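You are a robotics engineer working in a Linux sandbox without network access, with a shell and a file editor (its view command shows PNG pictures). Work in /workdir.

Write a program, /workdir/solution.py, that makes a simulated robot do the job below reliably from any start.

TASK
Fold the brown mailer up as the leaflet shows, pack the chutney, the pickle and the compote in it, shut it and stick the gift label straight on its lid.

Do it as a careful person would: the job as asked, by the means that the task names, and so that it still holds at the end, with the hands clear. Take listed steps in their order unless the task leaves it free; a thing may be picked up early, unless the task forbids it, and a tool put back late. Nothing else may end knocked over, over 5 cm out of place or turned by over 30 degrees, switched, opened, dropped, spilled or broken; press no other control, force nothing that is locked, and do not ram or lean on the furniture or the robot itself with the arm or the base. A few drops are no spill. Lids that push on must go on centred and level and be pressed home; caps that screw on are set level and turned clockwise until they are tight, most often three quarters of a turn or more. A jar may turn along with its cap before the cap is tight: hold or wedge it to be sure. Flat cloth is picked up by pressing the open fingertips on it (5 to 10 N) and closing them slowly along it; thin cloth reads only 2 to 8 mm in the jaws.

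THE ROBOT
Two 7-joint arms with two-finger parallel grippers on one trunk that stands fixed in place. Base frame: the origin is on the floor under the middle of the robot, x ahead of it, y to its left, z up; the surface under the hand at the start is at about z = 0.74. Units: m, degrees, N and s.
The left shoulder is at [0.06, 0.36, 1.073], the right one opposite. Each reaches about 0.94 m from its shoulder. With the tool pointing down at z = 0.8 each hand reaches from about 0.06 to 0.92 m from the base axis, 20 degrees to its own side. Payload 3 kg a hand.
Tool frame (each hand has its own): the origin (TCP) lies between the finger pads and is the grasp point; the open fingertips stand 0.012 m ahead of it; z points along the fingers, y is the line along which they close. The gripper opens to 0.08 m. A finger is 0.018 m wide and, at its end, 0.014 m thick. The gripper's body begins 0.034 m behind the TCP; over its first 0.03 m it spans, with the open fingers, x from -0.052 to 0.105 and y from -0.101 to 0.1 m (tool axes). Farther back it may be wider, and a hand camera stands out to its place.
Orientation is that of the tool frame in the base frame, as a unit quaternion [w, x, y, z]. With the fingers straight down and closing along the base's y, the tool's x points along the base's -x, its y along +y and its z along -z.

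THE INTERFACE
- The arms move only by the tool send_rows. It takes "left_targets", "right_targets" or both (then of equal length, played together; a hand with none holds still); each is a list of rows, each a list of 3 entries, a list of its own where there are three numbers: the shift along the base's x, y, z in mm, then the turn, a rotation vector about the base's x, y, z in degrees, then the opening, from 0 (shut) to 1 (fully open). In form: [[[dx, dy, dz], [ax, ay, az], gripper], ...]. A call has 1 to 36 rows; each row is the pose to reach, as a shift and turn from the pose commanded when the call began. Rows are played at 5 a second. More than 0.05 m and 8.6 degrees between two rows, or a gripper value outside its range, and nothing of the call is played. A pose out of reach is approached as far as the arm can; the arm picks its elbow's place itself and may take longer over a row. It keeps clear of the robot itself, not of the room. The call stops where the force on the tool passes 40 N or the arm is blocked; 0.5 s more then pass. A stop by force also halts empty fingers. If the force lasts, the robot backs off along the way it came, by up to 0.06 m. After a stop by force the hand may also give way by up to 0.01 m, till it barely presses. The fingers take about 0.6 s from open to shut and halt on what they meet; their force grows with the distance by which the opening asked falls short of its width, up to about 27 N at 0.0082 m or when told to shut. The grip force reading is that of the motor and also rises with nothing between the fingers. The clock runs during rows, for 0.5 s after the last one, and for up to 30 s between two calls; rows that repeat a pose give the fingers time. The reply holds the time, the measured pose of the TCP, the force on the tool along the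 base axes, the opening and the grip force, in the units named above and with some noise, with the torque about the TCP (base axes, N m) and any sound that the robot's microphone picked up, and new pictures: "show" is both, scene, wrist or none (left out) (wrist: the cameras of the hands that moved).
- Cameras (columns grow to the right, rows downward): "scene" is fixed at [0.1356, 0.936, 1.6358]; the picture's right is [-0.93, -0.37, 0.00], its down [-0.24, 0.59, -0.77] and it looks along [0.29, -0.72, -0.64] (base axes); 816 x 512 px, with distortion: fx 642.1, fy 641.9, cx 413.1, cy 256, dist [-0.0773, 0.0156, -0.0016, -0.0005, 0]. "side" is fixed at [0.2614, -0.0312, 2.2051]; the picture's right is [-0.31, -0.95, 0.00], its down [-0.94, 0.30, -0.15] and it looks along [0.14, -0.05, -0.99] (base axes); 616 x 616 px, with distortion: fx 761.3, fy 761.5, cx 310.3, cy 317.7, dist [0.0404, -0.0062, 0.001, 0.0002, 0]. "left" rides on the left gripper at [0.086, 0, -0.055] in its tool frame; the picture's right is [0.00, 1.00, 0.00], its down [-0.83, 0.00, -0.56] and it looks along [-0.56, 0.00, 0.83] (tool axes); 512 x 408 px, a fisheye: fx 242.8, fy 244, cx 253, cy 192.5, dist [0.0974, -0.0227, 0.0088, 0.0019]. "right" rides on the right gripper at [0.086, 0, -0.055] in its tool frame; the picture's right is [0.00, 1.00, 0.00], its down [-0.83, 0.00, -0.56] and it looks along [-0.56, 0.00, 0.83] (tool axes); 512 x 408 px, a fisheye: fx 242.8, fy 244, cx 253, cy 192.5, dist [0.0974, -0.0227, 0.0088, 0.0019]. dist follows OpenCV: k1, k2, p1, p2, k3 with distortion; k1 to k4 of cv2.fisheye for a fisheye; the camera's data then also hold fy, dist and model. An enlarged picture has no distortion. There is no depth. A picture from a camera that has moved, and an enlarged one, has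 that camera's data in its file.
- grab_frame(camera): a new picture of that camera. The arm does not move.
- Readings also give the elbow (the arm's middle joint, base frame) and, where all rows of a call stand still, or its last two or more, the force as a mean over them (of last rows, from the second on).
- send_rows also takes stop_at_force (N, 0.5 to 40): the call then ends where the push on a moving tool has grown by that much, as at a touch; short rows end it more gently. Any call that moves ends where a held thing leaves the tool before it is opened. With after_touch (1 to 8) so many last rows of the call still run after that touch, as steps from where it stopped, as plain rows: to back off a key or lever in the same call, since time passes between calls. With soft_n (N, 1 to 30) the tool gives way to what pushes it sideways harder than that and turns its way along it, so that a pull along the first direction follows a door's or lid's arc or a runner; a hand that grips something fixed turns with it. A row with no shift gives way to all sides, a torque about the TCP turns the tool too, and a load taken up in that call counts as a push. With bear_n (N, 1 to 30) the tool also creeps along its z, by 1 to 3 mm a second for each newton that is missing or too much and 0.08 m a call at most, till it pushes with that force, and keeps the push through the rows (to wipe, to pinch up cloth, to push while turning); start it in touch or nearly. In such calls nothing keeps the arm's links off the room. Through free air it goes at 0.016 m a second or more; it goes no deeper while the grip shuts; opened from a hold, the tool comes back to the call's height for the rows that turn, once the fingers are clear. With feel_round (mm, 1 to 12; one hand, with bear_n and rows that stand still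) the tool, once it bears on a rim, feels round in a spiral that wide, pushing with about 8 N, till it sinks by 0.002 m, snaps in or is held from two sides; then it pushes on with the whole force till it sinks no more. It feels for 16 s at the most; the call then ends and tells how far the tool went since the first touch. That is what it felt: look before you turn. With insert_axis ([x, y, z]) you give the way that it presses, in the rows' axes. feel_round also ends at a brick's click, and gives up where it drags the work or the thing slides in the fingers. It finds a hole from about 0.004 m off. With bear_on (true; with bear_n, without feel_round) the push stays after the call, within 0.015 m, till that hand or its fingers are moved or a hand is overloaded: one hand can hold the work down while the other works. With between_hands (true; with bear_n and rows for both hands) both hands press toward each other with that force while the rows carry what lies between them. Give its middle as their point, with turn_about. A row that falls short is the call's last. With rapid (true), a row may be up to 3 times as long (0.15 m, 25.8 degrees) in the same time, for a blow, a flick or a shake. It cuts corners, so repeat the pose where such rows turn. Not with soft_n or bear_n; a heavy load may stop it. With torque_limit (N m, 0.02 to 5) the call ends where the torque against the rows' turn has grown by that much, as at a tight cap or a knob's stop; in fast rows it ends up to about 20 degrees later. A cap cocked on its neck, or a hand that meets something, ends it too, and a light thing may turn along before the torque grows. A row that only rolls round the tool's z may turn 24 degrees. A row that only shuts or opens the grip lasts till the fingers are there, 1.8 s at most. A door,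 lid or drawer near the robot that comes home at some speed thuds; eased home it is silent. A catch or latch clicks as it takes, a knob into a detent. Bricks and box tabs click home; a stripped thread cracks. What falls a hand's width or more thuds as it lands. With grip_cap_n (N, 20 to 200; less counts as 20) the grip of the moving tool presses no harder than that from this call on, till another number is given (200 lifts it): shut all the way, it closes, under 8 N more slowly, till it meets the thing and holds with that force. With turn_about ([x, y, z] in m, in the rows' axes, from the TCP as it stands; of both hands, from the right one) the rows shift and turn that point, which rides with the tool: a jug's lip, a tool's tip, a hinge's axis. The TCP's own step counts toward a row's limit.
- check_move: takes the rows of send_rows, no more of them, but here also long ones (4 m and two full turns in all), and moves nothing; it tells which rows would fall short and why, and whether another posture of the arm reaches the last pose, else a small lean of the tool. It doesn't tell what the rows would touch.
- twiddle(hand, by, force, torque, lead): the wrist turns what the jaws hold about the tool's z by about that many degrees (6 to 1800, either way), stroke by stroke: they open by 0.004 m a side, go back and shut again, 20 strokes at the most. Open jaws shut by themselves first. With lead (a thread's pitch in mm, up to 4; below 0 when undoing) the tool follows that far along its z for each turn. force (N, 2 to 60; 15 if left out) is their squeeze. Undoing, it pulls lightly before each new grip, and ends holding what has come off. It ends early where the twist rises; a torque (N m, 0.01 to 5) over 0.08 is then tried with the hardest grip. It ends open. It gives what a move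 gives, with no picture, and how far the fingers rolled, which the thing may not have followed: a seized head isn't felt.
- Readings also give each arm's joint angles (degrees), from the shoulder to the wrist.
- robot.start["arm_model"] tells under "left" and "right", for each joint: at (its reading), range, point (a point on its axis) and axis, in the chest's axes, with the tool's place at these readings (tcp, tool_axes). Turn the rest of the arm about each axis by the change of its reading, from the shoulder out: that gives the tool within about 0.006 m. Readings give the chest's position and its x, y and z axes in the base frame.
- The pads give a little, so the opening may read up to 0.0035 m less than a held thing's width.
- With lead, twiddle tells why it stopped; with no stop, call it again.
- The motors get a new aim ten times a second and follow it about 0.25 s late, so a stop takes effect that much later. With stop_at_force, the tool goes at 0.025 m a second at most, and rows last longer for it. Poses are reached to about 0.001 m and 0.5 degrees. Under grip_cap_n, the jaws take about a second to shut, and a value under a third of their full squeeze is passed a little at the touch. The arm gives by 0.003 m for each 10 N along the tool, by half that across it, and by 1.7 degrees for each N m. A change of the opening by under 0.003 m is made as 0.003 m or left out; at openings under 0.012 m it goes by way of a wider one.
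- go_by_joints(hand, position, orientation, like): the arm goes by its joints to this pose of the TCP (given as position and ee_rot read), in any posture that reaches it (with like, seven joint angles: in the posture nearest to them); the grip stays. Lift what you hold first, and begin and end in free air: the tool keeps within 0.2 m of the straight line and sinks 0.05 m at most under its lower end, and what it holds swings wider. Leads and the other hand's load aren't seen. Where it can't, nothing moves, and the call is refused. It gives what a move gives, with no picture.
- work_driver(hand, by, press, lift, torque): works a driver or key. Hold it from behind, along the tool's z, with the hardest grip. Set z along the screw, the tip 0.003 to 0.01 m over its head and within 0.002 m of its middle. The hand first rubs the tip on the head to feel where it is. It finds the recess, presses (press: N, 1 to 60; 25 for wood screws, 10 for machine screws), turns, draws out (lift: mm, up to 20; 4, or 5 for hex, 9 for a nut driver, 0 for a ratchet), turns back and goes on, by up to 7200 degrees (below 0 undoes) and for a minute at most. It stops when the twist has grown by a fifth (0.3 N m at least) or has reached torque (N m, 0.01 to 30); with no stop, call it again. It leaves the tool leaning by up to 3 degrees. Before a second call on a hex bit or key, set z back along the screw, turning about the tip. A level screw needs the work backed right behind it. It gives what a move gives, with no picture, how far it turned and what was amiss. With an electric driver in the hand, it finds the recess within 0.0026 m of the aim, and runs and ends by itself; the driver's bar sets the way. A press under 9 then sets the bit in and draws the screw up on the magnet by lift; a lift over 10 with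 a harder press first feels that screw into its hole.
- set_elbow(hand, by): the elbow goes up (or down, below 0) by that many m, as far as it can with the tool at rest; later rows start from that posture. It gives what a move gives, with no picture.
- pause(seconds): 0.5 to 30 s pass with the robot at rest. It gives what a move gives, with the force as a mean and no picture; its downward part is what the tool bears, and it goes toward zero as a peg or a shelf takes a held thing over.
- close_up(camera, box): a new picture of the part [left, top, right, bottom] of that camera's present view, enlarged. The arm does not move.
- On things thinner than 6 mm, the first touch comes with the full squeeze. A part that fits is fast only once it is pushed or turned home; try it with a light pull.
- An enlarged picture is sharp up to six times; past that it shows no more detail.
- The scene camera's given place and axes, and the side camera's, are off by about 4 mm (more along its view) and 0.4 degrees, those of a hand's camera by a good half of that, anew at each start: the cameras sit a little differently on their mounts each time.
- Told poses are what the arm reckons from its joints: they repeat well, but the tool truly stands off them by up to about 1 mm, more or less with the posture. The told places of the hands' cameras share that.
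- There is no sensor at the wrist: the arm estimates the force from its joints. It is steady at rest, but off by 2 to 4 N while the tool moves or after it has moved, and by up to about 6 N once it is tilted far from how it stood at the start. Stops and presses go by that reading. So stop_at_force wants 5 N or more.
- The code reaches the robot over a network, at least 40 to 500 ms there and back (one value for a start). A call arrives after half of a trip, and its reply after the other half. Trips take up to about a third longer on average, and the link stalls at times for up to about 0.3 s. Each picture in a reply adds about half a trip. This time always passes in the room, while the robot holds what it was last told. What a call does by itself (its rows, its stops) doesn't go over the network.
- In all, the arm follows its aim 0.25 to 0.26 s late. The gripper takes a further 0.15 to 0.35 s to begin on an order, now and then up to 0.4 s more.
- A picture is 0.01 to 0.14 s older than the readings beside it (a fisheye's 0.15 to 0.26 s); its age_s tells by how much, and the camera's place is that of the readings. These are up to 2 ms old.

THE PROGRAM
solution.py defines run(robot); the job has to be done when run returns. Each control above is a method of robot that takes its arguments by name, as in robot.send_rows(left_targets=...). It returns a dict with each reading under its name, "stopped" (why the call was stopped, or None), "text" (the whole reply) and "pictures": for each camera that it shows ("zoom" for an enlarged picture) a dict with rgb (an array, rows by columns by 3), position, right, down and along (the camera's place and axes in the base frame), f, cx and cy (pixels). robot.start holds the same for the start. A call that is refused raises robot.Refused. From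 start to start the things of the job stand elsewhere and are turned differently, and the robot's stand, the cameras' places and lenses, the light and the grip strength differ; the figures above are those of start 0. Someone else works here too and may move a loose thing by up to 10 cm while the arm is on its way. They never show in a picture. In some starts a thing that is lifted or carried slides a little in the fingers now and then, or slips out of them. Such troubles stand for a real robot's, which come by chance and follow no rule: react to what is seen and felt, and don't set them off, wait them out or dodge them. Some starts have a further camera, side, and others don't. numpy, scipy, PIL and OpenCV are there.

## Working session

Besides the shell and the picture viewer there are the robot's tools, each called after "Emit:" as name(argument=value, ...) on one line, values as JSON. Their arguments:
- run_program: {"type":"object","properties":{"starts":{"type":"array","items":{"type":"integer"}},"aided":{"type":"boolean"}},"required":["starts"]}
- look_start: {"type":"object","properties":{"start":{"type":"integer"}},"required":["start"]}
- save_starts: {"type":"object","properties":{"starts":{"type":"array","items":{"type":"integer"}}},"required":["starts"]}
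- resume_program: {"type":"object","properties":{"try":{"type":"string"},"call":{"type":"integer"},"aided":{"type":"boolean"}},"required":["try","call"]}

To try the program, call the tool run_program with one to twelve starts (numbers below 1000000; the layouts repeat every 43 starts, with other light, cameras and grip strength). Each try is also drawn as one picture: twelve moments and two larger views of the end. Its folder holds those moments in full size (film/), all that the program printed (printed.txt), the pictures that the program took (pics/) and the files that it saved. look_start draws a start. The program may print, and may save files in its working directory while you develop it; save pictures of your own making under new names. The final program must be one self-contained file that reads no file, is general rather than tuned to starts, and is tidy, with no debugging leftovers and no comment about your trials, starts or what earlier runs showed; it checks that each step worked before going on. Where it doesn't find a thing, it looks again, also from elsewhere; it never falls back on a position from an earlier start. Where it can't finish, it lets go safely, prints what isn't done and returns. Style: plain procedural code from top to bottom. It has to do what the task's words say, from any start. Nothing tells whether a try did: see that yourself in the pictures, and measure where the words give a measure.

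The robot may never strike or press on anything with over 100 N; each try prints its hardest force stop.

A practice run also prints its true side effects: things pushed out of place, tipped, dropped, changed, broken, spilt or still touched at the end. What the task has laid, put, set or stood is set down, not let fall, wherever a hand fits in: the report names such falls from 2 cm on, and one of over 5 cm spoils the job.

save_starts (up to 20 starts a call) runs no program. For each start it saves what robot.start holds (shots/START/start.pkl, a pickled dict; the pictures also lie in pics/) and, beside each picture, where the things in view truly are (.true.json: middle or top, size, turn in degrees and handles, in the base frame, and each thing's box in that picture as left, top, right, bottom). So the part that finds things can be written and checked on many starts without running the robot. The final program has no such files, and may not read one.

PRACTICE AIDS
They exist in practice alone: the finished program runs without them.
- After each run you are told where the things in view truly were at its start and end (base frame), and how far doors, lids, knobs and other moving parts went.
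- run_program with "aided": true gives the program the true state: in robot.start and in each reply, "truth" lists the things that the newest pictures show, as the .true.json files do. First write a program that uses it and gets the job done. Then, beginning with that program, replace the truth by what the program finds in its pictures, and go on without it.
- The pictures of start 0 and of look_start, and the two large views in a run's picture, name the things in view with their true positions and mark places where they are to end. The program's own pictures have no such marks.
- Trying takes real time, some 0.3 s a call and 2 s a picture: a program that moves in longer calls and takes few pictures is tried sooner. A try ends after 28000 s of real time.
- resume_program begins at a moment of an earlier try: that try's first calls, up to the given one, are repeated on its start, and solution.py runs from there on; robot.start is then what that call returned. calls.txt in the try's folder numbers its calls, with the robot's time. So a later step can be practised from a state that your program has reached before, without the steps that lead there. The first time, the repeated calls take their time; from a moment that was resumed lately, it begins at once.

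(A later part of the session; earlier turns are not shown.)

Emit:
run_program(starts=[131,135,139,140,142,144,147,148,150,153,155,156], aided=true)

```text
start 131: the program ran to its end; ended at 831 s after 528 calls; force stops 1, the hardest at 40 N; side effects: none; picture: runs/113_start131/film.png
truly, at the start (base frame, m): brown mailer middle [0.429, 0.069, 0.741], turned -71.0 degrees; chutney middle [0.397, 0.364, 0.762], turned 167.0 degrees; brown mailer inside top [0.433, 0.07, 0.743], turned -71.0 degrees; pickle middle [0.693, 0.316, 0.762], turned -119.0 degrees; compote middle [0.548, 0.376, 0.762], turned -82.0 degrees; gift label middle [0.435, -0.367, 0.815], turned -70.0 degrees; brown mailer left inner wall middle [0.357, 0.275, 0.741], turned to 0.0 degrees (shut 90.0, open 0.0); brown mailer left back ear middle [0.478, 0.229, 0.741], turned to 0.0 degrees (shut 90.0, open 0.0); brown mailer left wall top middle [0.369, 0.239, 0.741], turned to 0.0 degrees (shut 90.0, open 0.0); brown mailer left outer wall middle [0.382, 0.204, 0.741], turned to 0.0 degrees (shut 90.0, open 0.0); brown mailer left lid wing middle [0.578, 0.252, 0.741], turned to 0.0 degrees (shut 90.0, open 0.0); brown mailer left front ear middle [0.29, 0.163, 0.741], turned to -0.0 degrees (shut 90.0, open 0.0); brown mailer right inner wall middle [0.502, -0.137, 0.741], turned to 0.0 degrees (shut 90.0, open 0.0); brown mailer right wall top middle [0.49, -0.102, 0.741], turned to 0.0 degrees (shut 90.0, open 0.0); brown mailer back wall middle [0.525, 0.103, 0.741], turned to -0.0 degrees (shut 90.0, open 0.0); brown mailer right outer wall middle [0.477, -0.066, 0.741], turned to 0.0 degrees (shut 90.0, open 0.0)
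truly, at the end (base frame, m): gift label middle [0.456, 0.018, 0.81], turned -91.0 degrees; brown mailer lid middle [0.461, 0.037, 0.808], turned to 91.5 degrees (shut 90.0, open 0.0); brown mailer back wall middle [0.527, 0.037, 0.776], turned to 90.6 degrees (shut 90.0, open 0.0); brown mailer left wall top middle [0.46, 0.143, 0.811], turned to 88.2 degrees (shut 90.0, open 0.0); brown mailer right wall top middle [0.46, -0.068, 0.811], turned to 85.0 degrees (shut 90.0, open 0.0); brown mailer left lid wing middle [0.461, 0.133, 0.782], turned to 92.4 degrees (shut 90.0, open 0.0); brown mailer right lid wing middle [0.461, -0.06, 0.782], turned to 89.2 degrees (shut 90.0, open 0.0); brown mailer tuck flap middle [0.397, 0.037, 0.775], turned to 88.1 degrees (shut 90.0, open 0.0); brown mailer front wall middle [0.393, 0.037, 0.776], turned to 89.4 degrees (shut 90.0, open 0.0); brown mailer right inner wall middle [0.46, -0.064, 0.777], turned to 94.4 degrees (shut 90.0, open 0.0); brown mailer left inner wall middle [0.46, 0.139, 0.777], turned to 91.2 degrees (shut 90.0, open 0.0); brown mailer left outer wall middle [0.46, 0.146, 0.776], turned to 89.6 degrees (shut 90.0, open 0.0); brown mailer right outer wall middle [0.46, -0.071, 0.776], turned to 89.6 degrees (shut 90.0, open 0.0); brown mailer left front ear middle [0.424, 0.142, 0.775], turned to 89.6 degrees (shut 90.0, open 0.0); brown mailer right front ear middle [0.424, -0.068, 0.775], turned to 89.6 degrees (shut 90.0, open 0.0); label feeder middle [0.46, -0.358, 0.777], turned -70.0 degrees
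truly, parts that move: brown mailer left inner wall turns from 90 (shut) to 0 (open) degrees: 0 at the start, 0 to 141 on the way, 91.2 at the end; brown mailer left back ear turns from 90 (shut) to 0 (open) degrees: 0 at the start, 0 to 172 on the way, 89.6 at the end; brown mailer left wall top turns from 90 (shut) to 0 (open) degrees: 0 at the start, -0.4 to 89.6 on the way, 88.2 at the end; brown mailer left outer wall turns from 90 (shut) to 0 (open) degrees: 0 at the start, 0 to 90.4 on the way, 89.6 at the end; brown mailer left lid wing turns from 90 (shut) to 0 (open) degrees: 0 at the start, -2.8 to 172 on the way, 92.4 at the end; brown mailer left front ear turns from 90 (shut) to 0 (open) degrees: -0 at the start, -0 to 172 on the way, 89.6 at the end; brown mailer right inner wall turns from 90 (shut) to 0 (open) degrees: 0 at the start, 0 to 140.1 on the way, 94.4 at the end; brown mailer right wall top turns from 90 (shut) to 0 (open) degrees: 0 at the start, -0.2 to 88.4 on the way, 85 at the end
DONE

start 135: the program ran to its end; ended at 876 s after 507 calls; force stops 1, the hardest at 40 N; side effects: none; picture: runs/113_start135/film.png
truly, at the start (base frame, m): brown mailer middle [0.485, 0.149, 0.741], turned -113.0 degrees; chutney middle [0.751, 0.31, 0.762], turned -38.0 degrees; brown mailer inside top [0.489, 0.147, 0.743], turned -113.0 degrees; pickle middle [0.423, 0.399, 0.762], turned -136.0 degrees; compote middle [0.659, 0.317, 0.762], turned -142.0 degrees; gift label middle [0.535, -0.333, 0.815], turned -61.0 degrees; brown mailer left front ear middle [0.447, 0.312, 0.741], turned to -0.0 degrees (shut 90.0, open 0.0); brown mailer left wall top middle [0.557, 0.315, 0.741], turned to 0.0 degrees (shut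 90.0, open 0.0); brown mailer left outer wall middle [0.542, 0.28, 0.741], turned to 0.0 degrees (shut 90.0, open 0.0); brown mailer left inner wall middle [0.572, 0.349, 0.741], turned to 0.0 degrees (shut 90.0, open 0.0); brown mailer right back ear middle [0.523, -0.015, 0.741], turned to 0.0 degrees (shut 90.0, open 0.0); brown mailer right wall top middle [0.413, -0.017, 0.741], turned to 0.0 degrees (shut 90.0, open 0.0); brown mailer right inner wall middle [0.399, -0.051, 0.741], turned to 0.0 degrees (shut 90.0, open 0.0); brown mailer right outer wall middle [0.428, 0.018, 0.741], turned to 0.0 degrees (shut 90.0, open 0.0); brown mailer front wall middle [0.393, 0.189, 0.741], turned to 0.0 degrees (shut 90.0, open 0.0); brown mailer right lid wing middle [0.621, -0.044, 0.741], turned to 0.0 degrees (shut 90.0, open 0.0)
truly, at the end (base frame, m): gift label middle [0.458, 0.012, 0.81], turned -91.0 degrees; brown mailer lid middle [0.457, 0.032, 0.808], turned to 91.5 degrees (shut 90.0, open 0.0); brown mailer back wall middle [0.522, 0.032, 0.776], turned to 90.6 degrees (shut 90.0, open 0.0); brown mailer right wall top middle [0.455, -0.073, 0.811], turned to 85.0 degrees (shut 90.0, open 0.0); brown mailer left wall top middle [0.457, 0.138, 0.811], turned to 87.1 degrees (shut 90.0, open 0.0); brown mailer left lid wing middle [0.458, 0.127, 0.782], turned to 94.7 degrees (shut 90.0, open 0.0); brown mailer right lid wing middle [0.456, -0.065, 0.782], turned to 89.9 degrees (shut 90.0, open 0.0); brown mailer tuck flap middle [0.393, 0.033, 0.775], turned to 88.1 degrees (shut 90.0, open 0.0); brown mailer front wall middle [0.389, 0.033, 0.776], turned to 89.4 degrees (shut 90.0, open 0.0); brown mailer right inner wall middle [0.455, -0.069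, 0.777], turned to 94.4 degrees (shut 90.0, open 0.0); brown mailer left inner wall middle [0.457, 0.134, 0.777], turned to 92.3 degrees (shut 90.0, open 0.0); brown mailer right outer wall middle [0.455, -0.076, 0.776], turned to 89.6 degrees (shut 90.0, open 0.0); brown mailer left outer wall middle [0.457, 0.141, 0.776], turned to 89.6 degrees (shut 90.0, open 0.0); brown mailer right front ear middle [0.418, -0.072, 0.775], turned to 89.6 degrees (shut 90.0, open 0.0); brown mailer left front ear middle [0.42, 0.138, 0.775], turned to 89.6 degrees (shut 90.0, open 0.0); label feeder middle [0.557, -0.32, 0.777], turned -61.0 degrees
truly, parts that move: brown mailer left front ear turns from 90 (shut) to 0 (open) degrees: -0 at the start, -0 to 172 on the way, 89.6 at the end; brown mailer left wall top turns from 90 (shut) to 0 (open) degrees: 0 at the start, -0.3 to 89.7 on the way, 87.1 at the end; brown mailer left outer wall turns from 90 (shut) to 0 (open) degrees: 0 at the start, 0 to 90.4 on the way, 89.6 at the end; brown mailer left inner wall turns from 90 (shut) to 0 (open) degrees: 0 at the start, 0 to 141.2 on the way, 92.3 at the end; brown mailer right back ear turns from 90 (shut) to 0 (open) degrees: 0 at the start, 0 to 172 on the way, 89.6 at the end; brown mailer right wall top turns from 90 (shut) to 0 (open) degrees: 0 at the start, -0.4 to 88.5 on the way, 85 at the end; brown mailer right inner wall turns from 90 (shut) to 0 (open) degrees: 0 at the start, 0 to 140 on the way, 94.4 at the end; brown mailer right outer wall turns from 90 (shut) to 0 (open) degrees: 0 at the start, 0 to 90.4 on the way, 89.6 at the end
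DONE

start 139: the program ran to its end; ended at 1056 s after 535 calls; force stops 1, the hardest at 40 N; side effects: none; picture: runs/113_start139/film.png
truly, at the start (base frame, m): brown mailer middle [0.464, 0.03, 0.741], turned -100.0 degrees; chutney middle [0.591, 0.375, 0.762], turned -135.0 degrees; brown mailer inside top [0.468, 0.029, 0.743], turned -100.0 degrees; pickle middle [0.458, 0.348, 0.762], turned -4.0 degrees; compote middle [0.377, 0.419, 0.762], turned 78.0 degrees; gift label middle [0.6, -0.333, 0.815], turned -80.0 degrees; brown mailer right outer wall middle [0.44, -0.111, 0.741], turned to 0.0 degrees (shut 90.0, open 0.0); brown mailer back wall middle [0.564, 0.013, 0.741], turned to -0.0 degrees (shut 90.0, open 0.0); brown mailer right back ear middle [0.539, -0.12, 0.741], turned to 0.0 degrees (shut 90.0, open 0.0); brown mailer right wall top middle [0.433, -0.148, 0.741], turned to 0.0 degrees (shut 90.0, open 0.0); brown mailer front wall middle [0.365, 0.047, 0.741], turned to 0.0 degrees (shut 90.0, open 0.0); brown mailer right front ear middle [0.343, -0.086, 0.741], turned to -0.0 degrees (shut 90.0, open 0.0); brown mailer right inner wall middle [0.427, -0.185, 0.741], turned to 0.0 degrees (shut 90.0, open 0.0); brown mailer lid middle [0.662, -0.004, 0.741], turned to -0.0 degrees (shut 90.0, open 0.0); brown mailer right lid wing middle [0.642, -0.125, 0.741], turned to 0.0 degrees (shut 90.0, open 0.0); brown mailer left outer wall middle [0.488, 0.171, 0.741], turned to 0.0 degrees (shut 90.0, open 0.0)
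truly, at the end (base frame, m): gift label middle [0.458, 0.013, 0.81], turned -92.0 degrees; brown mailer lid middle [0.461, 0.032, 0.808], turned to 91.5 degrees (shut 90.0, open 0.0); brown mailer back wall middle [0.526, 0.03, 0.776], turned to 90.6 degrees (shut 90.0, open 0.0); brown mailer left wall top middle [0.463, 0.137, 0.811], turned to 86.1 degrees (shut 90.0, open 0.0); brown mailer right wall top middle [0.458, -0.073, 0.811], turned to 85.8 degrees (shut 90.0, open 0.0); brown mailer left lid wing middle [0.463, 0.127, 0.782], turned to 94.6 degrees (shut 90.0, open 0.0); brown mailer right lid wing middle [0.459, -0.066, 0.782], turned to 89.2 degrees (shut 90.0, open 0.0); brown mailer tuck flap middle [0.397, 0.033, 0.775], turned to 88.1 degrees (shut 90.0, open 0.0); brown mailer front wall middle [0.393, 0.033, 0.776], turned to 89.4 degrees (shut 90.0, open 0.0); brown mailer left inner wall middle [0.463, 0.133, 0.777], turned to 93.2 degrees (shut 90.0, open 0.0); brown mailer right inner wall middle [0.458, -0.07, 0.777], turned to 93.6 degrees (shut 90.0, open 0.0); brown mailer left outer wall middle [0.463, 0.14, 0.776], turned to 89.6 degrees (shut 90.0, open 0.0); brown mailer right outer wall middle [0.458, -0.077, 0.776], turned to 89.6 degrees (shut 90.0, open 0.0); brown mailer left front ear middle [0.426, 0.138, 0.775], turned to 89.6 degrees (shut 90.0, open 0.0); brown mailer right front ear middle [0.421, -0.073, 0.775], turned to 89.6 degrees (shut 90.0, open 0.0); label feeder middle [0.626, -0.328, 0.777], turned -80.0 degrees
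truly, parts that move: brown mailer right outer wall turns from 90 (shut) to 0 (open) degrees: 0 at the start, 0 to 90.4 on the way, 89.6 at the end; brown mailer back wall turns from 90 (shut) to 0 (open) degrees: -0 at the start, -0 to 91.8 on the way, 90.6 at the end; brown mailer right back ear turns from 90 (shut) to 0 (open) degrees: 0 at the start, 0 to 172 on the way, 89.6 at the end; brown mailer right wall top turns from 90 (shut) to 0 (open) degrees: 0 at the start, -0.3 to 88.6 on the way, 85.8 at the end; brown mailer front wall turns from 90 (shut) to 0 (open) degrees: 0 at the start, 0 to 89.8 on the way, 89.4 at the end; brown mailer right front ear turns from 90 (shut) to 0 (open) degrees: -0 at the start, -0 to 172 on the way, 89.6 at the end; brown mailer right inner wall turns from 90 (shut) to 0 (open) degrees: 0 at the start, 0 to 139.1 on the way, 93.6 at the end; brown mailer lid turns from 90 (shut) to 0 (open) degrees: -0 at the start, -1.5 to 91.5 on the way, 91.5 at the end
DONE

start 140: the program ran to its end; ended at 1002 s after 508 calls; force stops 1, the hardest at 40 N; side effects: none; picture: runs/113_start140/film.png
truly, at the start (base frame, m): brown mailer middle [0.522, 0.047, 0.741], turned -105.0 degrees; chutney middle [0.723, 0.395, 0.762], turned -167.0 degrees; brown mailer inside top [0.526, 0.046, 0.743], turned -105.0 degrees; pickle middle [0.623, 0.314, 0.762], turned 71.0 degrees; compote middle [0.717, 0.213, 0.762], turned -59.0 degrees; gift label middle [0.608, -0.358, 0.815], turned -111.0 degrees; brown mailer right back ear middle [0.585, -0.108, 0.741], turned to 0.0 degrees (shut 90.0, open 0.0); brown mailer right lid wing middle [0.686, -0.122, 0.741], turned to 0.0 degrees (shut 90.0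, open 0.0); brown mailer right inner wall middle [0.467, -0.164, 0.741], turned to 0.0 degrees (shut 90.0, open 0.0); brown mailer right wall top middle [0.477, -0.128, 0.741], turned to 0.0 degrees (shut 90.0, open 0.0); label feeder middle [0.633, -0.368, 0.777], turned -111.0 degrees; brown mailer right outer wall middle [0.486, -0.091, 0.741], turned to 0.0 degrees (shut 90.0, open 0.0); brown mailer left inner wall middle [0.577, 0.258, 0.741], turned to 0.0 degrees (shut 90.0, open 0.0); brown mailer back wall middle [0.62, 0.022, 0.741], turned to -0.0 degrees (shut 90.0, open 0.0); brown mailer left wall top middle [0.568, 0.222, 0.741], turned to 0.0 degrees (shut 90.0, open 0.0); brown mailer lid middle [0.716, -0.003, 0.741], turned to -0.0 degrees (shut 90.0, open 0.0)
truly, at the end (base frame, m): gift label middle [0.457, 0.011, 0.81], turned -92.0 degrees; brown mailer lid middle [0.462, 0.032, 0.808], turned to 91.5 degrees (shut 90.0, open 0.0); brown mailer back wall middle [0.527, 0.031, 0.776], turned to 90.6 degrees (shut 90.0, open 0.0); brown mailer left wall top middle [0.464, 0.138, 0.811], turned to 86.7 degrees (shut 90.0, open 0.0); brown mailer right wall top middle [0.458, -0.073, 0.811], turned to 85.1 degrees (shut 90.0, open 0.0); brown mailer left lid wing middle [0.465, 0.127, 0.782], turned to 94.5 degrees (shut 90.0, open 0.0); brown mailer right lid wing middle [0.459, -0.065, 0.782], turned to 89.2 degrees (shut 90.0, open 0.0); brown mailer tuck flap middle [0.398, 0.034, 0.775], turned to 88.1 degrees (shut 90.0, open 0.0); brown mailer front wall middle [0.394, 0.034, 0.776], turned to 89.4 degrees (shut 90.0, open 0.0); brown mailer right inner wall middle [0.458, -0.069, 0.777], turned to 94.3 degrees (shut 90.0, open 0.0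); brown mailer left inner wall middle [0.464, 0.134, 0.777], turned to 92.7 degrees (shut 90.0, open 0.0); brown mailer left outer wall middle [0.464, 0.141, 0.776], turned to 89.6 degrees (shut 90.0, open 0.0); brown mailer right outer wall middle [0.458, -0.076, 0.776], turned to 89.6 degrees (shut 90.0, open 0.0); brown mailer left front ear middle [0.428, 0.138, 0.775], turned to 89.6 degrees (shut 90.0, open 0.0); brown mailer right front ear middle [0.422, -0.072, 0.775], turned to 89.6 degrees (shut 90.0, open 0.0); label feeder middle [0.633, -0.368, 0.777], turned -111.0 degrees
truly, parts that move: brown mailer right back ear turns from 90 (shut) to 0 (open) degrees: 0 at the start, 0 to 172 on the way, 89.6 at the end; brown mailer right lid wing turns from 90 (shut) to 0 (open) degrees: 0 at the start, -9.1 to 172 on the way, 89.2 at the end; brown mailer right inner wall turns from 90 (shut) to 0 (open) degrees: 0 at the start, 0 to 140.5 on the way, 94.3 at the end; brown mailer right wall top turns from 90 (shut) to 0 (open) degrees: 0 at the start, -0.3 to 88.2 on the way, 85.1 at the end; brown mailer right outer wall turns from 90 (shut) to 0 (open) degrees: 0 at the start, 0 to 90.4 on the way, 89.6 at the end; brown mailer left inner wall turns from 90 (shut) to 0 (open) degrees: 0 at the start, 0 to 140.3 on the way, 92.7 at the end; brown mailer back wall turns from 90 (shut) to 0 (open) degrees: -0 at the start, -0 to 91.6 on the way, 90.6 at the end; brown mailer left wall top turns from 90 (shut) to 0 (open) degrees: 0 at the start, -0.3 to 89.4 on the way, 86.7 at the end
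DONE

start 142: the program ran to its end; ended at 550 s after 353 calls; force stops 3, the hardest at 41 N; side effects: none; picture: runs/113_start142/film.png
truly, at the start (base frame, m): brown mailer middle [0.495, -0.06, 0.741], turned -115.0 degrees; chutney middle [0.494, 0.365, 0.762], turned -52.0 degrees; brown mailer inside top [0.499, -0.061, 0.743], turned -115.0 degrees; pickle middle [0.671, 0.213, 0.762], turned -173.0 degrees; compote middle [0.76, 0.221, 0.762], turned 40.0 degrees; gift label middle [0.683, -0.342, 0.815], turned -119.0 degrees; brown mailer back wall middle [0.587, -0.103, 0.741], turned to -0.0 degrees (shut 90.0, open 0.0); brown mailer right back ear middle [0.528, -0.224, 0.741], turned to 0.0 degrees (shut 90.0, open 0.0); brown mailer lid middle [0.677, -0.145, 0.741], turned to -0.0 degrees (shut 90.0, open 0.0); brown mailer right lid wing middle [0.625, -0.257, 0.741], turned to 0.0 degrees (shut 90.0, open 0.0); brown mailer left inner wall middle [0.588, 0.138, 0.741], turned to 0.0 degrees (shut 90.0, open 0.0); brown mailer right outer wall middle [0.434, -0.189, 0.741], turned to 0.0 degrees (shut 90.0, open 0.0); brown mailer left wall top middle [0.573, 0.104, 0.741], turned to 0.0 degrees (shut 90.0, open 0.0); brown mailer right wall top middle [0.418, -0.223, 0.741], turned to 0.0 degrees (shut 90.0, open 0.0); label feeder middle [0.706, -0.354, 0.777], turned -119.0 degrees; brown mailer tuck flap middle [0.763, -0.186, 0.741], turned to -0.0 degrees (shut 90.0, open 0.0)
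truly, at the end (base frame, m): brown mailer middle [0.467, 0.038, 0.742], turned -87.0 degrees; chutney middle [0.544, 0.421, 0.762], turned -51.0 degrees; brown mailer inside top [0.471, 0.039, 0.744], turned -87.0 degrees; pickle middle [0.649, 0.45, 0.762], turned -157.0 degrees; compote middle [0.618, 0.361, 0.762], turned 12.0 degrees; gift label middle [0.683, -0.342, 0.815], turned -119.0 degrees; brown mailer left lid wing middle [0.531, 0.165, 0.876], turned to -1.4 degrees (shut 90.0, open 0.0); brown mailer left wall top middle [0.463, 0.144, 0.81], turned to 93.7 degrees (shut 90.0, open 0.0); brown mailer left outer wall middle [0.462, 0.147, 0.776], turned to 89.6 degrees (shut 90.0, open 0.0); brown mailer left inner wall middle [0.463, 0.14, 0.776], turned to 85.7 degrees (shut 90.0, open 0.0); brown mailer left back ear middle [0.5, 0.145, 0.775], turned to 89.6 degrees (shut 90.0, open 0.0); brown mailer left front ear middle [0.426, 0.142, 0.775], turned to 89.6 degrees (shut 90.0, open 0.0); brown mailer lid middle [0.537, 0.042, 0.876], turned to -0.2 degrees (shut 90.0, open 0.0); brown mailer tuck flap middle [0.539, 0.043, 0.972], turned to -0.0 degrees (shut 90.0, open 0.0); brown mailer back wall middle [0.534, 0.042, 0.777], turned to 89.0 degrees (shut 90.0, open 0.0); brown mailer front wall middle [0.4, 0.035, 0.776], turned to 89.0 degrees (shut 90.0, open 0.0)
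truly, parts that move: brown mailer back wall turns from 90 (shut) to 0 (open) degrees: -0 at the start, -0 to 91.6 on the way, 89 at the end; brown mailer right back ear turns from 90 (shut) to 0 (open) degrees: 0 at the start, 0 to 172 on the way, 91.8 at the end; brown mailer lid turns from 90 (shut) to 0 (open) degrees: -0 at the start, -1.1 to -0 on the way, -0.2 at the end; brown mailer right lid wing turns from 90 (shut) to 0 (open) degrees: 0 at the start, -7.9 to 0.4 on the way, -3.4 at the end; brown mailer left inner wall turns from 90 (shut) to 0 (open) degrees: 0 at the start, 0 to 139.5 on the way, 85.7 at the end; brown mailer right outer wall turns from 90 (shut) to 0 (open) degrees: 0 at the start, -34.8 to 13.1 on the way, -24.4 at the end; brown mailer left wall top turns from 90 (shut) to 0 (open) degrees: 0 at the start, -0.4 to 95 on the way, 93.7 at the end; brown mailer right wall top turns from 90 (shut) to 0 (open) degrees: 0 at the start, -6.7 to 11.1 on the way, -1.4 at the end
FAILED in fold_right RuntimeError('the mailer is lost from sight')

start 144: the program ran to its end; ended at 885 s after 507 calls; force stops 0; side effects: none; picture: runs/113_start144/film.png
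truly, at the start (base frame, m): brown mailer middle [0.522, -0.123, 0.741], turned -67.0 degrees; chutney middle [0.382, 0.266, 0.762], turned 127.0 degrees; brown mailer inside top [0.526, -0.121, 0.743], turned -67.0 degrees; pickle middle [0.566, 0.194, 0.762], turned 164.0 degrees; compote middle [0.675, 0.153, 0.762], turned 93.0 degrees; gift label middle [0.626, -0.436, 0.815], turned -126.0 degrees; brown mailer right wall top middle [0.592, -0.289, 0.741], turned to 0.0 degrees (shut 90.0, open 0.0); brown mailer right inner wall middle [0.606, -0.324, 0.741], turned to 0.0 degrees (shut 90.0, open 0.0); brown mailer right outer wall middle [0.577, -0.255, 0.741], turned to 0.0 degrees (shut 90.0, open 0.0); brown mailer right front ear middle [0.482, -0.286, 0.741], turned to -0.0 degrees (shut 90.0, open 0.0); label feeder middle [0.647, -0.451, 0.777], turned -126.0 degrees; brown mailer right back ear middle [0.666, -0.209, 0.741], turned to 0.0 degrees (shut 90.0, open 0.0); brown mailer front wall middle [0.429, -0.162, 0.741], turned to 0.0 degrees (shut 90.0, open 0.0); brown mailer back wall middle [0.615, -0.084, 0.741], turned to -0.0 degrees (shut 90.0, open 0.0); brown mailer right lid wing middle [0.755, -0.158, 0.741], turned to 0.0 degrees (shut 90.0, open 0.0); brown mailer left lid wing middle [0.66, 0.069, 0.741], turned to 0.0 degrees (shut 90.0, open 0.0)
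truly, at the end (base frame, m): gift label middle [0.463, -0.006, 0.81], turned -87.0 degrees; brown mailer lid middle [0.464, 0.015, 0.808], turned to 91.5 degrees (shut 90.0, open 0.0); brown mailer back wall middle [0.529, 0.019, 0.776], turned to 90.6 degrees (shut 90.0, open 0.0); brown mailer right wall top middle [0.47, -0.09, 0.811], turned to 87.6 degrees (shut 90.0, open 0.0); brown mailer left wall top middle [0.455, 0.119, 0.811], turned to 88.1 degrees (shut 90.0, open 0.0); brown mailer right lid wing middle [0.47, -0.08, 0.782], turned to 94.9 degrees (shut 90.0, open 0.0); brown mailer left lid wing middle [0.457, 0.11, 0.782], turned to 93.9 degrees (shut 90.0, open 0.0); brown mailer tuck flap middle [0.399, 0.01, 0.775], turned to 88.1 degrees (shut 90.0, open 0.0); brown mailer front wall middle [0.396, 0.01, 0.776], turned to 89.4 degrees (shut 90.0, open 0.0); brown mailer right inner wall middle [0.47, -0.087, 0.777], turned to 91.8 degrees (shut 90.0, open 0.0); brown mailer left inner wall middle [0.455, 0.116, 0.777], turned to 91.3 degrees (shut 90.0, open 0.0); brown mailer right outer wall middle [0.471, -0.094, 0.776], turned to 89.6 degrees (shut 90.0, open 0.0); brown mailer left outer wall middle [0.455, 0.123, 0.776], turned to 89.6 degrees (shut 90.0, open 0.0); brown mailer right front ear middle [0.434, -0.093, 0.775], turned to 89.6 degrees (shut 90.0, open 0.0); brown mailer left front ear middle [0.418, 0.117, 0.775], turned to 89.6 degrees (shut 90.0, open 0.0); label feeder middle [0.647, -0.451, 0.777], turned -126.0 degrees
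truly, parts that move: brown mailer right wall top turns from 90 (shut) to 0 (open) degrees: 0 at the start, -0.3 to 88.9 on the way, 87.6 at the end; brown mailer right inner wall turns from 90 (shut) to 0 (open) degrees: 0 at the start, 0 to 139.9 on the way, 91.8 at the end; brown mailer right outer wall turns from 90 (shut) to 0 (open) degrees: 0 at the start, 0 to 90.4 on the way, 89.6 at the end; brown mailer right front ear turns from 90 (shut) to 0 (open) degrees: -0 at the start, -0 to 172 on the way, 89.6 at the end; brown mailer right back ear turns from 90 (shut) to 0 (open) degrees: 0 at the start, 0 to 172 on the way, 89.6 at the end; brown mailer front wall turns from 90 (shut) to 0 (open) degrees: 0 at the start, 0 to 91.4 on the way, 89.4 at the end; brown mailer back wall turns from 90 (shut) to 0 (open) degrees: -0 at the start, -0 to 92 on the way, 90.6 at the end; brown mailer right lid wing turns from 90 (shut) to 0 (open) degrees: 0 at the start, -3.1 to 172 on the way, 94.9 at the end
DONE

start 147: the program ran to its end; ended at 869 s after 502 calls; force stops 0; side effects: none; picture: runs/113_start147/film.png
truly, at the start (base frame, m): brown mailer middle [0.538, -0.155, 0.741], turned -96.0 degrees; chutney middle [0.487, 0.249, 0.762], turned -167.0 degrees; brown mailer inside top [0.542, -0.155, 0.743], turned -96.0 degrees; pickle middle [0.574, 0.173, 0.762], turned 157.0 degrees; compote middle [0.697, 0.089, 0.762], turned 70.0 degrees; gift label middle [0.603, -0.486, 0.815], turned -72.0 degrees; brown mailer right wall top middle [0.518, -0.334, 0.741], turned to 0.0 degrees (shut 90.0, open 0.0); brown mailer right outer wall middle [0.522, -0.297, 0.741], turned to 0.0 degrees (shut 90.0, open 0.0); brown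 mailer right front ear middle [0.424, -0.278, 0.741], turned to -0.0 degrees (shut 90.0, open 0.0); brown mailer right inner wall middle [0.514, -0.371, 0.741], turned to 0.0 degrees (shut 90.0, open 0.0); brown mailer right back ear middle [0.622, -0.3, 0.741], turned to 0.0 degrees (shut 90.0, open 0.0); label feeder middle [0.627, -0.478, 0.777], turned -72.0 degrees; brown mailer front wall middle [0.438, -0.144, 0.741], turned to 0.0 degrees (shut 90.0, open 0.0); brown mailer back wall middle [0.639, -0.166, 0.741], turned to -0.0 degrees (shut 90.0, open 0.0); brown mailer left inner wall middle [0.562, 0.062, 0.741], turned to 0.0 degrees (shut 90.0, open 0.0); brown mailer right lid wing middle [0.725, -0.299, 0.741], turned to 0.0 degrees (shut 90.0, open 0.0)
truly, at the end (base frame, m): brown mailer middle [0.456, 0.011, 0.741], turned -88.0 degrees; gift label middle [0.462, -0.008, 0.81], turned -87.0 degrees; brown mailer lid middle [0.457, 0.011, 0.808], turned to 91.5 degrees (shut 90.0, open 0.0); brown mailer back wall middle [0.522, 0.014, 0.776], turned to 90.6 degrees (shut 90.0, open 0.0); brown mailer right wall top middle [0.46, -0.094, 0.811], turned to 87.4 degrees (shut 90.0, open 0.0); brown mailer left wall top middle [0.451, 0.116, 0.811], turned to 86.3 degrees (shut 90.0, open 0.0); brown mailer left lid wing middle [0.452, 0.106, 0.782], turned to 93.7 degrees (shut 90.0, open 0.0); brown mailer right lid wing middle [0.461, -0.085, 0.782], turned to 92.3 degrees (shut 90.0, open 0.0); brown mailer tuck flap middle [0.392, 0.008, 0.775], turned to 88.1 degrees (shut 90.0, open 0.0); brown mailer front wall middle [0.389, 0.008, 0.776], turned to 89.4 degrees (shut 90.0, open 0.0); brown mailer right inner wall middle [0.46, -0.09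, 0.777], turned to 92.0 degrees (shut 90.0, open 0.0); brown mailer left inner wall middle [0.451, 0.113, 0.777], turned to 93.1 degrees (shut 90.0, open 0.0); brown mailer right outer wall middle [0.46, -0.097, 0.776], turned to 89.6 degrees (shut 90.0, open 0.0); brown mailer left outer wall middle [0.451, 0.12, 0.776], turned to 89.6 degrees (shut 90.0, open 0.0); brown mailer right front ear middle [0.424, -0.095, 0.775], turned to 89.6 degrees (shut 90.0, open 0.0); brown mailer left front ear middle [0.414, 0.115, 0.775], turned to 89.6 degrees (shut 90.0, open 0.0)
truly, parts that move: brown mailer right wall top turns from 90 (shut) to 0 (open) degrees: 0 at the start, -0.3 to 88.7 on the way, 87.4 at the end; brown mailer right outer wall turns from 90 (shut) to 0 (open) degrees: 0 at the start, 0 to 90.4 on the way, 89.6 at the end; brown mailer right front ear turns from 90 (shut) to 0 (open) degrees: -0 at the start, -0 to 172 on the way, 89.6 at the end; brown mailer right inner wall turns from 90 (shut) to 0 (open) degrees: 0 at the start, 0 to 139.9 on the way, 92 at the end; brown mailer right back ear turns from 90 (shut) to 0 (open) degrees: 0 at the start, 0 to 172 on the way, 89.6 at the end; brown mailer front wall turns from 90 (shut) to 0 (open) degrees: 0 at the start, 0 to 90 on the way, 89.4 at the end; brown mailer back wall turns from 90 (shut) to 0 (open) degrees: -0 at the start, -0 to 91.3 on the way, 90.6 at the end; brown mailer left inner wall turns from 90 (shut) to 0 (open) degrees: 0 at the start, 0 to 140.4 on the way, 93.1 at the end
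DONE

start 148: the program ran to its end; ended at 815 s after 528 calls; force stops 2, the hardest at 40 N; side effects: none; picture: runs/113_start148/film.png
truly, at the start (base frame, m): brown mailer middle [0.48, 0.062, 0.741], turned -88.0 degrees; chutney middle [0.431, 0.378, 0.762], turned -180.0 degrees; brown mailer inside top [0.484, 0.063, 0.743], turned -88.0 degrees; pickle middle [0.79, 0.25, 0.762], turned -25.0 degrees; compote middle [0.635, 0.305, 0.762], turned 60.0 degrees; gift label middle [0.763, -0.293, 0.815], turned -78.0 degrees; brown mailer right wall top middle [0.487, -0.118, 0.741], turned to 0.0 degrees (shut 90.0, open 0.0); brown mailer right outer wall middle [0.485, -0.08, 0.741], turned to 0.0 degrees (shut 90.0, open 0.0); brown mailer right inner wall middle [0.488, -0.156, 0.741], turned to 0.0 degrees (shut 90.0, open 0.0); brown mailer right back ear middle [0.585, -0.069, 0.741], turned to 0.0 degrees (shut 90.0, open 0.0); brown mailer right front ear middle [0.385, -0.076, 0.741], turned to -0.0 degrees (shut 90.0, open 0.0); brown mailer right lid wing middle [0.686, -0.053, 0.741], turned to 0.0 degrees (shut 90.0, open 0.0); brown mailer back wall middle [0.581, 0.066, 0.741], turned to -0.0 degrees (shut 90.0, open 0.0); brown mailer left inner wall middle [0.472, 0.28, 0.741], turned to 0.0 degrees (shut 90.0, open 0.0); brown mailer left wall top middle [0.473, 0.243, 0.741], turned to 0.0 degrees (shut 90.0, open 0.0); brown mailer front wall middle [0.379, 0.059, 0.741], turned to 0.0 degrees (shut 90.0, open 0.0)
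truly, at the end (base frame, m): brown mailer middle [0.473, 0.022, 0.741], turned -86.0 degrees; brown mailer inside top [0.477, 0.022, 0.743], turned -86.0 degrees; gift label middle [0.757, -0.382, 1.067], turned 0.0 degrees; brown mailer left wall top middle [0.466, 0.127, 0.811], turned to 86.5 degrees (shut 90.0, open 0.0); brown mailer left outer wall middle [0.466, 0.13, 0.776], turned to 89.6 degrees (shut 90.0, open 0.0); brown mailer left lid wing middle [0.467, 0.117, 0.782], turned to 93.4 degrees (shut 90.0, open 0.0); brown mailer left inner wall middle [0.466, 0.123, 0.777], turned to 92.9 degrees (shut 90.0, open 0.0); brown mailer left front ear middle [0.429, 0.124, 0.775], turned to 89.6 degrees (shut 90.0, open 0.0); label feeder middle [0.789, -0.287, 0.777], turned -78.0 degrees; brown mailer lid middle [0.473, 0.022, 0.808], turned to 90.9 degrees (shut 90.0, open 0.0); brown mailer back wall middle [0.539, 0.026, 0.776], turned to 91.1 degrees (shut 90.0, open 0.0); brown mailer front wall middle [0.406, 0.018, 0.776], turned to 89.3 degrees (shut 90.0, open 0.0); brown mailer tuck flap middle [0.409, 0.018, 0.775], turned to 88.7 degrees (shut 90.0, open 0.0); brown mailer right wall top middle [0.48, -0.083, 0.811], turned to 87.2 degrees (shut 90.0, open 0.0)
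truly, parts that move: brown mailer right wall top turns from 90 (shut) to 0 (open) degrees: 0 at the start, -0.3 to 88.5 on the way, 87.2 at the end; brown mailer right outer wall turns from 90 (shut) to 0 (open) degrees: 0 at the start, 0 to 90.4 on the way, 89.6 at the end; brown mailer right inner wall turns from 90 (shut) to 0 (open) degrees: 0 at the start, 0 to 140 on the way, 92.2 at the end; brown mailer right back ear turns from 90 (shut) to 0 (open) degrees: 0 at the start, 0 to 172 on the way, 89.6 at the end; brown mailer right front ear turns from 90 (shut) to 0 (open) degrees: -0 at the start, -0 to 172 on the way, 89.6 at the end; brown mailer right lid wing turns from 90 (shut) to 0 (open) degrees: 0 at the start, -7 to 172 on the way, 101.9 at the end; brown mailer back wall turns from 90 (shut) to 0 (open) degrees: -0 at the start, -0 to 91.8 on the way, 91.1 at the end; brown mailer left inner wall turns from 90 (shut) to 0 (open) degrees: 0 at the start, 0 to 140.5 on the way, 92.9 at the end
FAILED in stick_label RuntimeError('the label is not on its feeder')

start 150: the program ran to its end; ended at 998 s after 518 calls; force stops 1, the hardest at 40 N; side effects: none; picture: runs/113_start150/film.png
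truly, at the start (base frame, m): brown mailer middle [0.48, -0.053, 0.741], turned -85.0 degrees; chutney middle [0.507, 0.311, 0.762], turned 38.0 degrees; brown mailer inside top [0.484, -0.053, 0.743], turned -85.0 degrees; pickle middle [0.633, 0.313, 0.762], turned -20.0 degrees; compote middle [0.698, 0.182, 0.762], turned 3.0 degrees; gift label middle [0.689, -0.319, 0.815], turned -90.0 degrees; brown mailer left inner wall middle [0.46, 0.164, 0.741], turned to 0.0 degrees (shut 90.0, open 0.0); brown mailer left wall top middle [0.463, 0.127, 0.741], turned to 0.0 degrees (shut 90.0, open 0.0); brown mailer left back ear middle [0.567, 0.09, 0.741], turned to 0.0 degrees (shut 90.0, open 0.0); brown mailer left outer wall middle [0.467, 0.089, 0.741], turned to 0.0 degrees (shut 90.0, open 0.0); brown mailer left lid wing middle [0.669, 0.088, 0.741], turned to 0.0 degrees (shut 90.0, open 0.0); brown mailer left front ear middle [0.368, 0.072, 0.741], turned to -0.0 degrees (shut 90.0, open 0.0); brown mailer right outer wall middle [0.494, -0.196, 0.741], turned to 0.0 degrees (shut 90.0, open 0.0); brown mailer right back ear middle [0.592, -0.178, 0.741], turned to 0.0 degrees (shut 90.0, open 0.0); brown mailer right wall top middle [0.497, -0.233, 0.741], turned to 0.0 degrees (shut 90.0, open 0.0); brown mailer right inner wall middle [0.501, -0.271, 0.741], turned to 0.0 degrees (shut 90.0, open 0.0)
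truly, at the end (base frame, m): brown mailer middle [0.47, 0.022, 0.741], turned -88.0 degrees; gift label middle [0.467, 0.001, 0.81], turned -88.0 degrees; brown mailer lid middle [0.471, 0.022, 0.808], turned to 91.5 degrees (shut 90.0, open 0.0); brown mailer right wall top middle [0.474, -0.083, 0.811], turned to 88.1 degrees (shut 90.0, open 0.0); brown mailer back wall middle [0.536, 0.025, 0.776], turned to 90.6 degrees (shut 90.0, open 0.0); brown mailer left wall top middle [0.466, 0.127, 0.811], turned to 86.1 degrees (shut 90.0, open 0.0); brown mailer right lid wing middle [0.474, -0.071, 0.782], turned to 98.6 degrees (shut 90.0, open 0.0); brown mailer left lid wing middle [0.467, 0.117, 0.782], turned to 94.4 degrees (shut 90.0, open 0.0); brown mailer tuck flap middle [0.407, 0.02, 0.775], turned to 88.1 degrees (shut 90.0, open 0.0); brown mailer front wall middle [0.403, 0.02, 0.776], turned to 89.4 degrees (shut 90.0, open 0.0); brown mailer right inner wall middle [0.474, -0.079, 0.777], turned to 91.3 degrees (shut 90.0, open 0.0); brown mailer left inner wall middle [0.466, 0.123, 0.777], turned to 93.3 degrees (shut 90.0, open 0.0); brown mailer right outer wall middle [0.474, -0.086, 0.776], turned to 89.6 degrees (shut 90.0, open 0.0); brown mailer left outer wall middle [0.466, 0.131, 0.776], turned to 89.6 degrees (shut 90.0, open 0.0); brown mailer right front ear middle [0.437, -0.084, 0.775], turned to 89.6 degrees (shut 90.0, open 0.0); brown mailer left front ear middle [0.43, 0.126, 0.775], turned to 89.6 degrees (shut 90.0, open 0.0)
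truly, parts that move: brown mailer left inner wall turns from 90 (shut) to 0 (open) degrees: 0 at the start, 0 to 140.9 on the way, 93.3 at the end; brown mailer left wall top turns from 90 (shut) to 0 (open) degrees: 0 at the start, -0.3 to 88.8 on the way, 86.1 at the end; brown mailer left back ear turns from 90 (shut) to 0 (open) degrees: 0 at the start, 0 to 172 on the way, 89.6 at the end; brown mailer left outer wall turns from 90 (shut) to 0 (open) degrees: 0 at the start, 0 to 90.4 on the way, 89.6 at the end; brown mailer left lid wing turns from 90 (shut) to 0 (open) degrees: 0 at the start, -2.9 to 172 on the way, 94.4 at the end; brown mailer left front ear turns from 90 (shut) to 0 (open) degrees: -0 at the start, -0 to 172 on the way, 89.6 at the end; brown mailer right outer wall turns from 90 (shut) to 0 (open) degrees: 0 at the start, 0 to 90.4 on the way, 89.6 at the end; brown mailer right back ear turns from 90 (shut) to 0 (open) degrees: 0 at the start, 0 to 172 on the way, 89.6 at the end
DONE

start 153: the program ran to its end; ended at 1065 s after 562 calls; force stops 0; side effects: none; picture: runs/113_start153/film.png
truly, at the start (base frame, m): brown mailer middle [0.372, -0.148, 0.741], turned -104.0 degrees; chutney middle [0.37, 0.239, 0.762], turned 155.0 degrees; brown mailer inside top [0.376, -0.149, 0.743], turned -104.0 degrees; pickle middle [0.511, 0.231, 0.762], turned -160.0 degrees; compote middle [0.315, 0.078, 0.762], turned 16.0 degrees; gift label middle [0.578, -0.421, 0.815], turned -64.0 degrees; brown mailer right lid wing middle [0.537, -0.316, 0.741], turned to 0.0 degrees (shut 90.0, open 0.0); label feeder middle [0.601, -0.409, 0.777], turned -64.0 degrees; brown mailer right back ear middle [0.436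, -0.303, 0.741], turned to 0.0 degrees (shut 90.0, open 0.0); brown mailer lid middle [0.566, -0.196, 0.741], turned to -0.0 degrees (shut 90.0, open 0.0); brown mailer back wall middle [0.47, -0.172, 0.741], turned to -0.0 degrees (shut 90.0, open 0.0); brown mailer left inner wall middle [0.424, 0.064, 0.741], turned to 0.0 degrees (shut 90.0, open 0.0); brown mailer tuck flap middle [0.659, -0.219, 0.741], turned to -0.0 degrees (shut 90.0, open 0.0); brown mailer left wall top middle [0.415, 0.028, 0.741], turned to 0.0 degrees (shut 90.0, open 0.0); brown mailer right outer wall middle [0.337, -0.286, 0.741], turned to 0.0 degrees (shut 90.0, open 0.0); brown mailer right wall top middle [0.328, -0.323, 0.741], turned to 0.0 degrees (shut 90.0, open 0.0)
truly, at the end (base frame, m): gift label middle [0.452, 0.015, 0.81], turned -91.0 degrees; brown mailer lid middle [0.456, 0.034, 0.808], turned to 91.5 degrees (shut 90.0, open 0.0); brown mailer back wall middle [0.521, 0.034, 0.776], turned to 90.6 degrees (shut 90.0, open 0.0); brown mailer left wall top middle [0.455, 0.139, 0.811], turned to 87.4 degrees (shut 90.0, open 0.0); brown mailer right wall top middle [0.455, -0.071, 0.811], turned to 86.2 degrees (shut 90.0, open 0.0); brown mailer left lid wing middle [0.456, 0.129, 0.782], turned to 94.4 degrees (shut 90.0, open 0.0); brown mailer right lid wing middle [0.456, -0.063, 0.782], turned to 89.2 degrees (shut 90.0, open 0.0); brown mailer tuck flap middle [0.392, 0.034, 0.775], turned to 88.1 degrees (shut 90.0, open 0.0); brown mailer front wall middle [0.388, 0.034, 0.776], turned to 89.4 degrees (shut 90.0, open 0.0); brown mailer left inner wall middle [0.455, 0.135, 0.777], turned to 92.0 degrees (shut 90.0, open 0.0); brown mailer right inner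 wall middle [0.455, -0.067, 0.777], turned to 93.2 degrees (shut 90.0, open 0.0); brown mailer left outer wall middle [0.455, 0.142, 0.776], turned to 89.6 degrees (shut 90.0, open 0.0); brown mailer right outer wall middle [0.455, -0.075, 0.776], turned to 89.6 degrees (shut 90.0, open 0.0); brown mailer left front ear middle [0.418, 0.139, 0.775], turned to 89.6 degrees (shut 90.0, open 0.0); brown mailer right front ear middle [0.419, -0.071, 0.775], turned to 89.6 degrees (shut 90.0, open 0.0); label feeder middle [0.601, -0.409, 0.777], turned -64.0 degrees
truly, parts that move: brown mailer right lid wing turns from 90 (shut) to 0 (open) degrees: 0 at the start, -5.8 to 172 on the way, 89.2 at the end; brown mailer right back ear turns from 90 (shut) to 0 (open) degrees: 0 at the start, 0 to 172 on the way, 89.6 at the end; brown mailer lid turns from 90 (shut) to 0 (open) degrees: -0 at the start, -1.2 to 91.5 on the way, 91.5 at the end; brown mailer back wall turns from 90 (shut) to 0 (open) degrees: -0 at the start, -0 to 91.6 on the way, 90.6 at the end; brown mailer left inner wall turns from 90 (shut) to 0 (open) degrees: 0 at the start, 0 to 140.4 on the way, 92 at the end; brown mailer tuck flap turns from 90 (shut) to 0 (open) degrees: -0 at the start, -0 to 116.8 on the way, 88.1 at the end; brown mailer left wall top turns from 90 (shut) to 0 (open) degrees: 0 at the start, -0.3 to 89.5 on the way, 87.4 at the end; brown mailer right outer wall turns from 90 (shut) to 0 (open) degrees: 0 at the start, 0 to 90.4 on the way, 89.6 at the end
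DONE

start 155: the program ran to its end; ended at 894 s after 523 calls; force stops 1, the hardest at 40 N; side effects: none; picture: runs/113_start155/film.png
truly, at the start (base frame, m): brown mailer middle [0.485, -0.004, 0.741], turned -100.0 degrees; chutney middle [0.645, 0.257, 0.762], turned 44.0 degrees; brown mailer inside top [0.489, -0.004, 0.743], turned -100.0 degrees; pickle middle [0.607, 0.418, 0.762], turned -74.0 degrees; compote middle [0.446, 0.345, 0.762], turned -117.0 degrees; gift label middle [0.711, -0.304, 0.815], turned -78.0 degrees; brown mailer right back ear middle [0.56, -0.154, 0.741], turned to 0.0 degrees (shut 90.0, open 0.0); brown mailer right lid wing middle [0.663, -0.159, 0.741], turned to 0.0 degrees (shut 90.0, open 0.0); label feeder middle [0.736, -0.299, 0.777], turned -78.0 degrees; brown mailer right outer wall middle [0.461, -0.145, 0.741], turned to 0.0 degrees (shut 90.0, open 0.0); brown mailer right wall top middle [0.454, -0.182, 0.741], turned to 0.0 degrees (shut 90.0, open 0.0); brown mailer right inner wall middle [0.448, -0.219, 0.741], turned to 0.0 degrees (shut 90.0, open 0.0); brown mailer back wall middle [0.585, -0.021, 0.741], turned to -0.0 degrees (shut 90.0, open 0.0); brown mailer lid middle [0.682, -0.038, 0.741], turned to -0.0 degrees (shut 90.0, open 0.0); brown mailer left inner wall middle [0.522, 0.211, 0.741], turned to 0.0 degrees (shut 90.0, open 0.0); brown mailer tuck flap middle [0.777, -0.054, 0.741], turned to -0.0 degrees (shut 90.0, open 0.0)
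truly, at the end (base frame, m): gift label middle [0.482, 0.003, 0.811], turned -85.0 degrees; brown mailer lid middle [0.459, 0.023, 0.808], turned to 91.5 degrees (shut 90.0, open 0.0); brown mailer right wall top middle [0.464, -0.082, 0.811], turned to 87.7 degrees (shut 90.0, open 0.0); brown mailer left wall top middle [0.451, 0.128, 0.811], turned to 87.8 degrees (shut 90.0, open 0.0); brown mailer back wall middle [0.524, 0.027, 0.776], turned to 90.5 degrees (shut 90.0, open 0.0); brown mailer left lid wing middle [0.453, 0.118, 0.782], turned to 94.0 degrees (shut 90.0, open 0.0); brown mailer right lid wing middle [0.464, -0.074, 0.782], turned to 89.2 degrees (shut 90.0, open 0.0); brown mailer front wall middle [0.391, 0.019, 0.776], turned to 89.4 degrees (shut 90.0, open 0.0); brown mailer tuck flap middle [0.394, 0.019, 0.775], turned to 88.1 degrees (shut 90.0, open 0.0); brown mailer right inner wall middle [0.464, -0.079, 0.777], turned to 91.7 degrees (shut 90.0, open 0.0); brown mailer left inner wall middle [0.452, 0.124, 0.777], turned to 91.6 degrees (shut 90.0, open 0.0); brown mailer right outer wall middle [0.464, -0.086, 0.776], turned to 89.6 degrees (shut 90.0, open 0.0); brown mailer left outer wall middle [0.451, 0.131, 0.776], turned to 89.6 degrees (shut 90.0, open 0.0); brown mailer right front ear middle [0.427, -0.084, 0.775], turned to 89.6 degrees (shut 90.0, open 0.0); brown mailer left front ear middle [0.415, 0.125, 0.775], turned to 89.6 degrees (shut 90.0, open 0.0)
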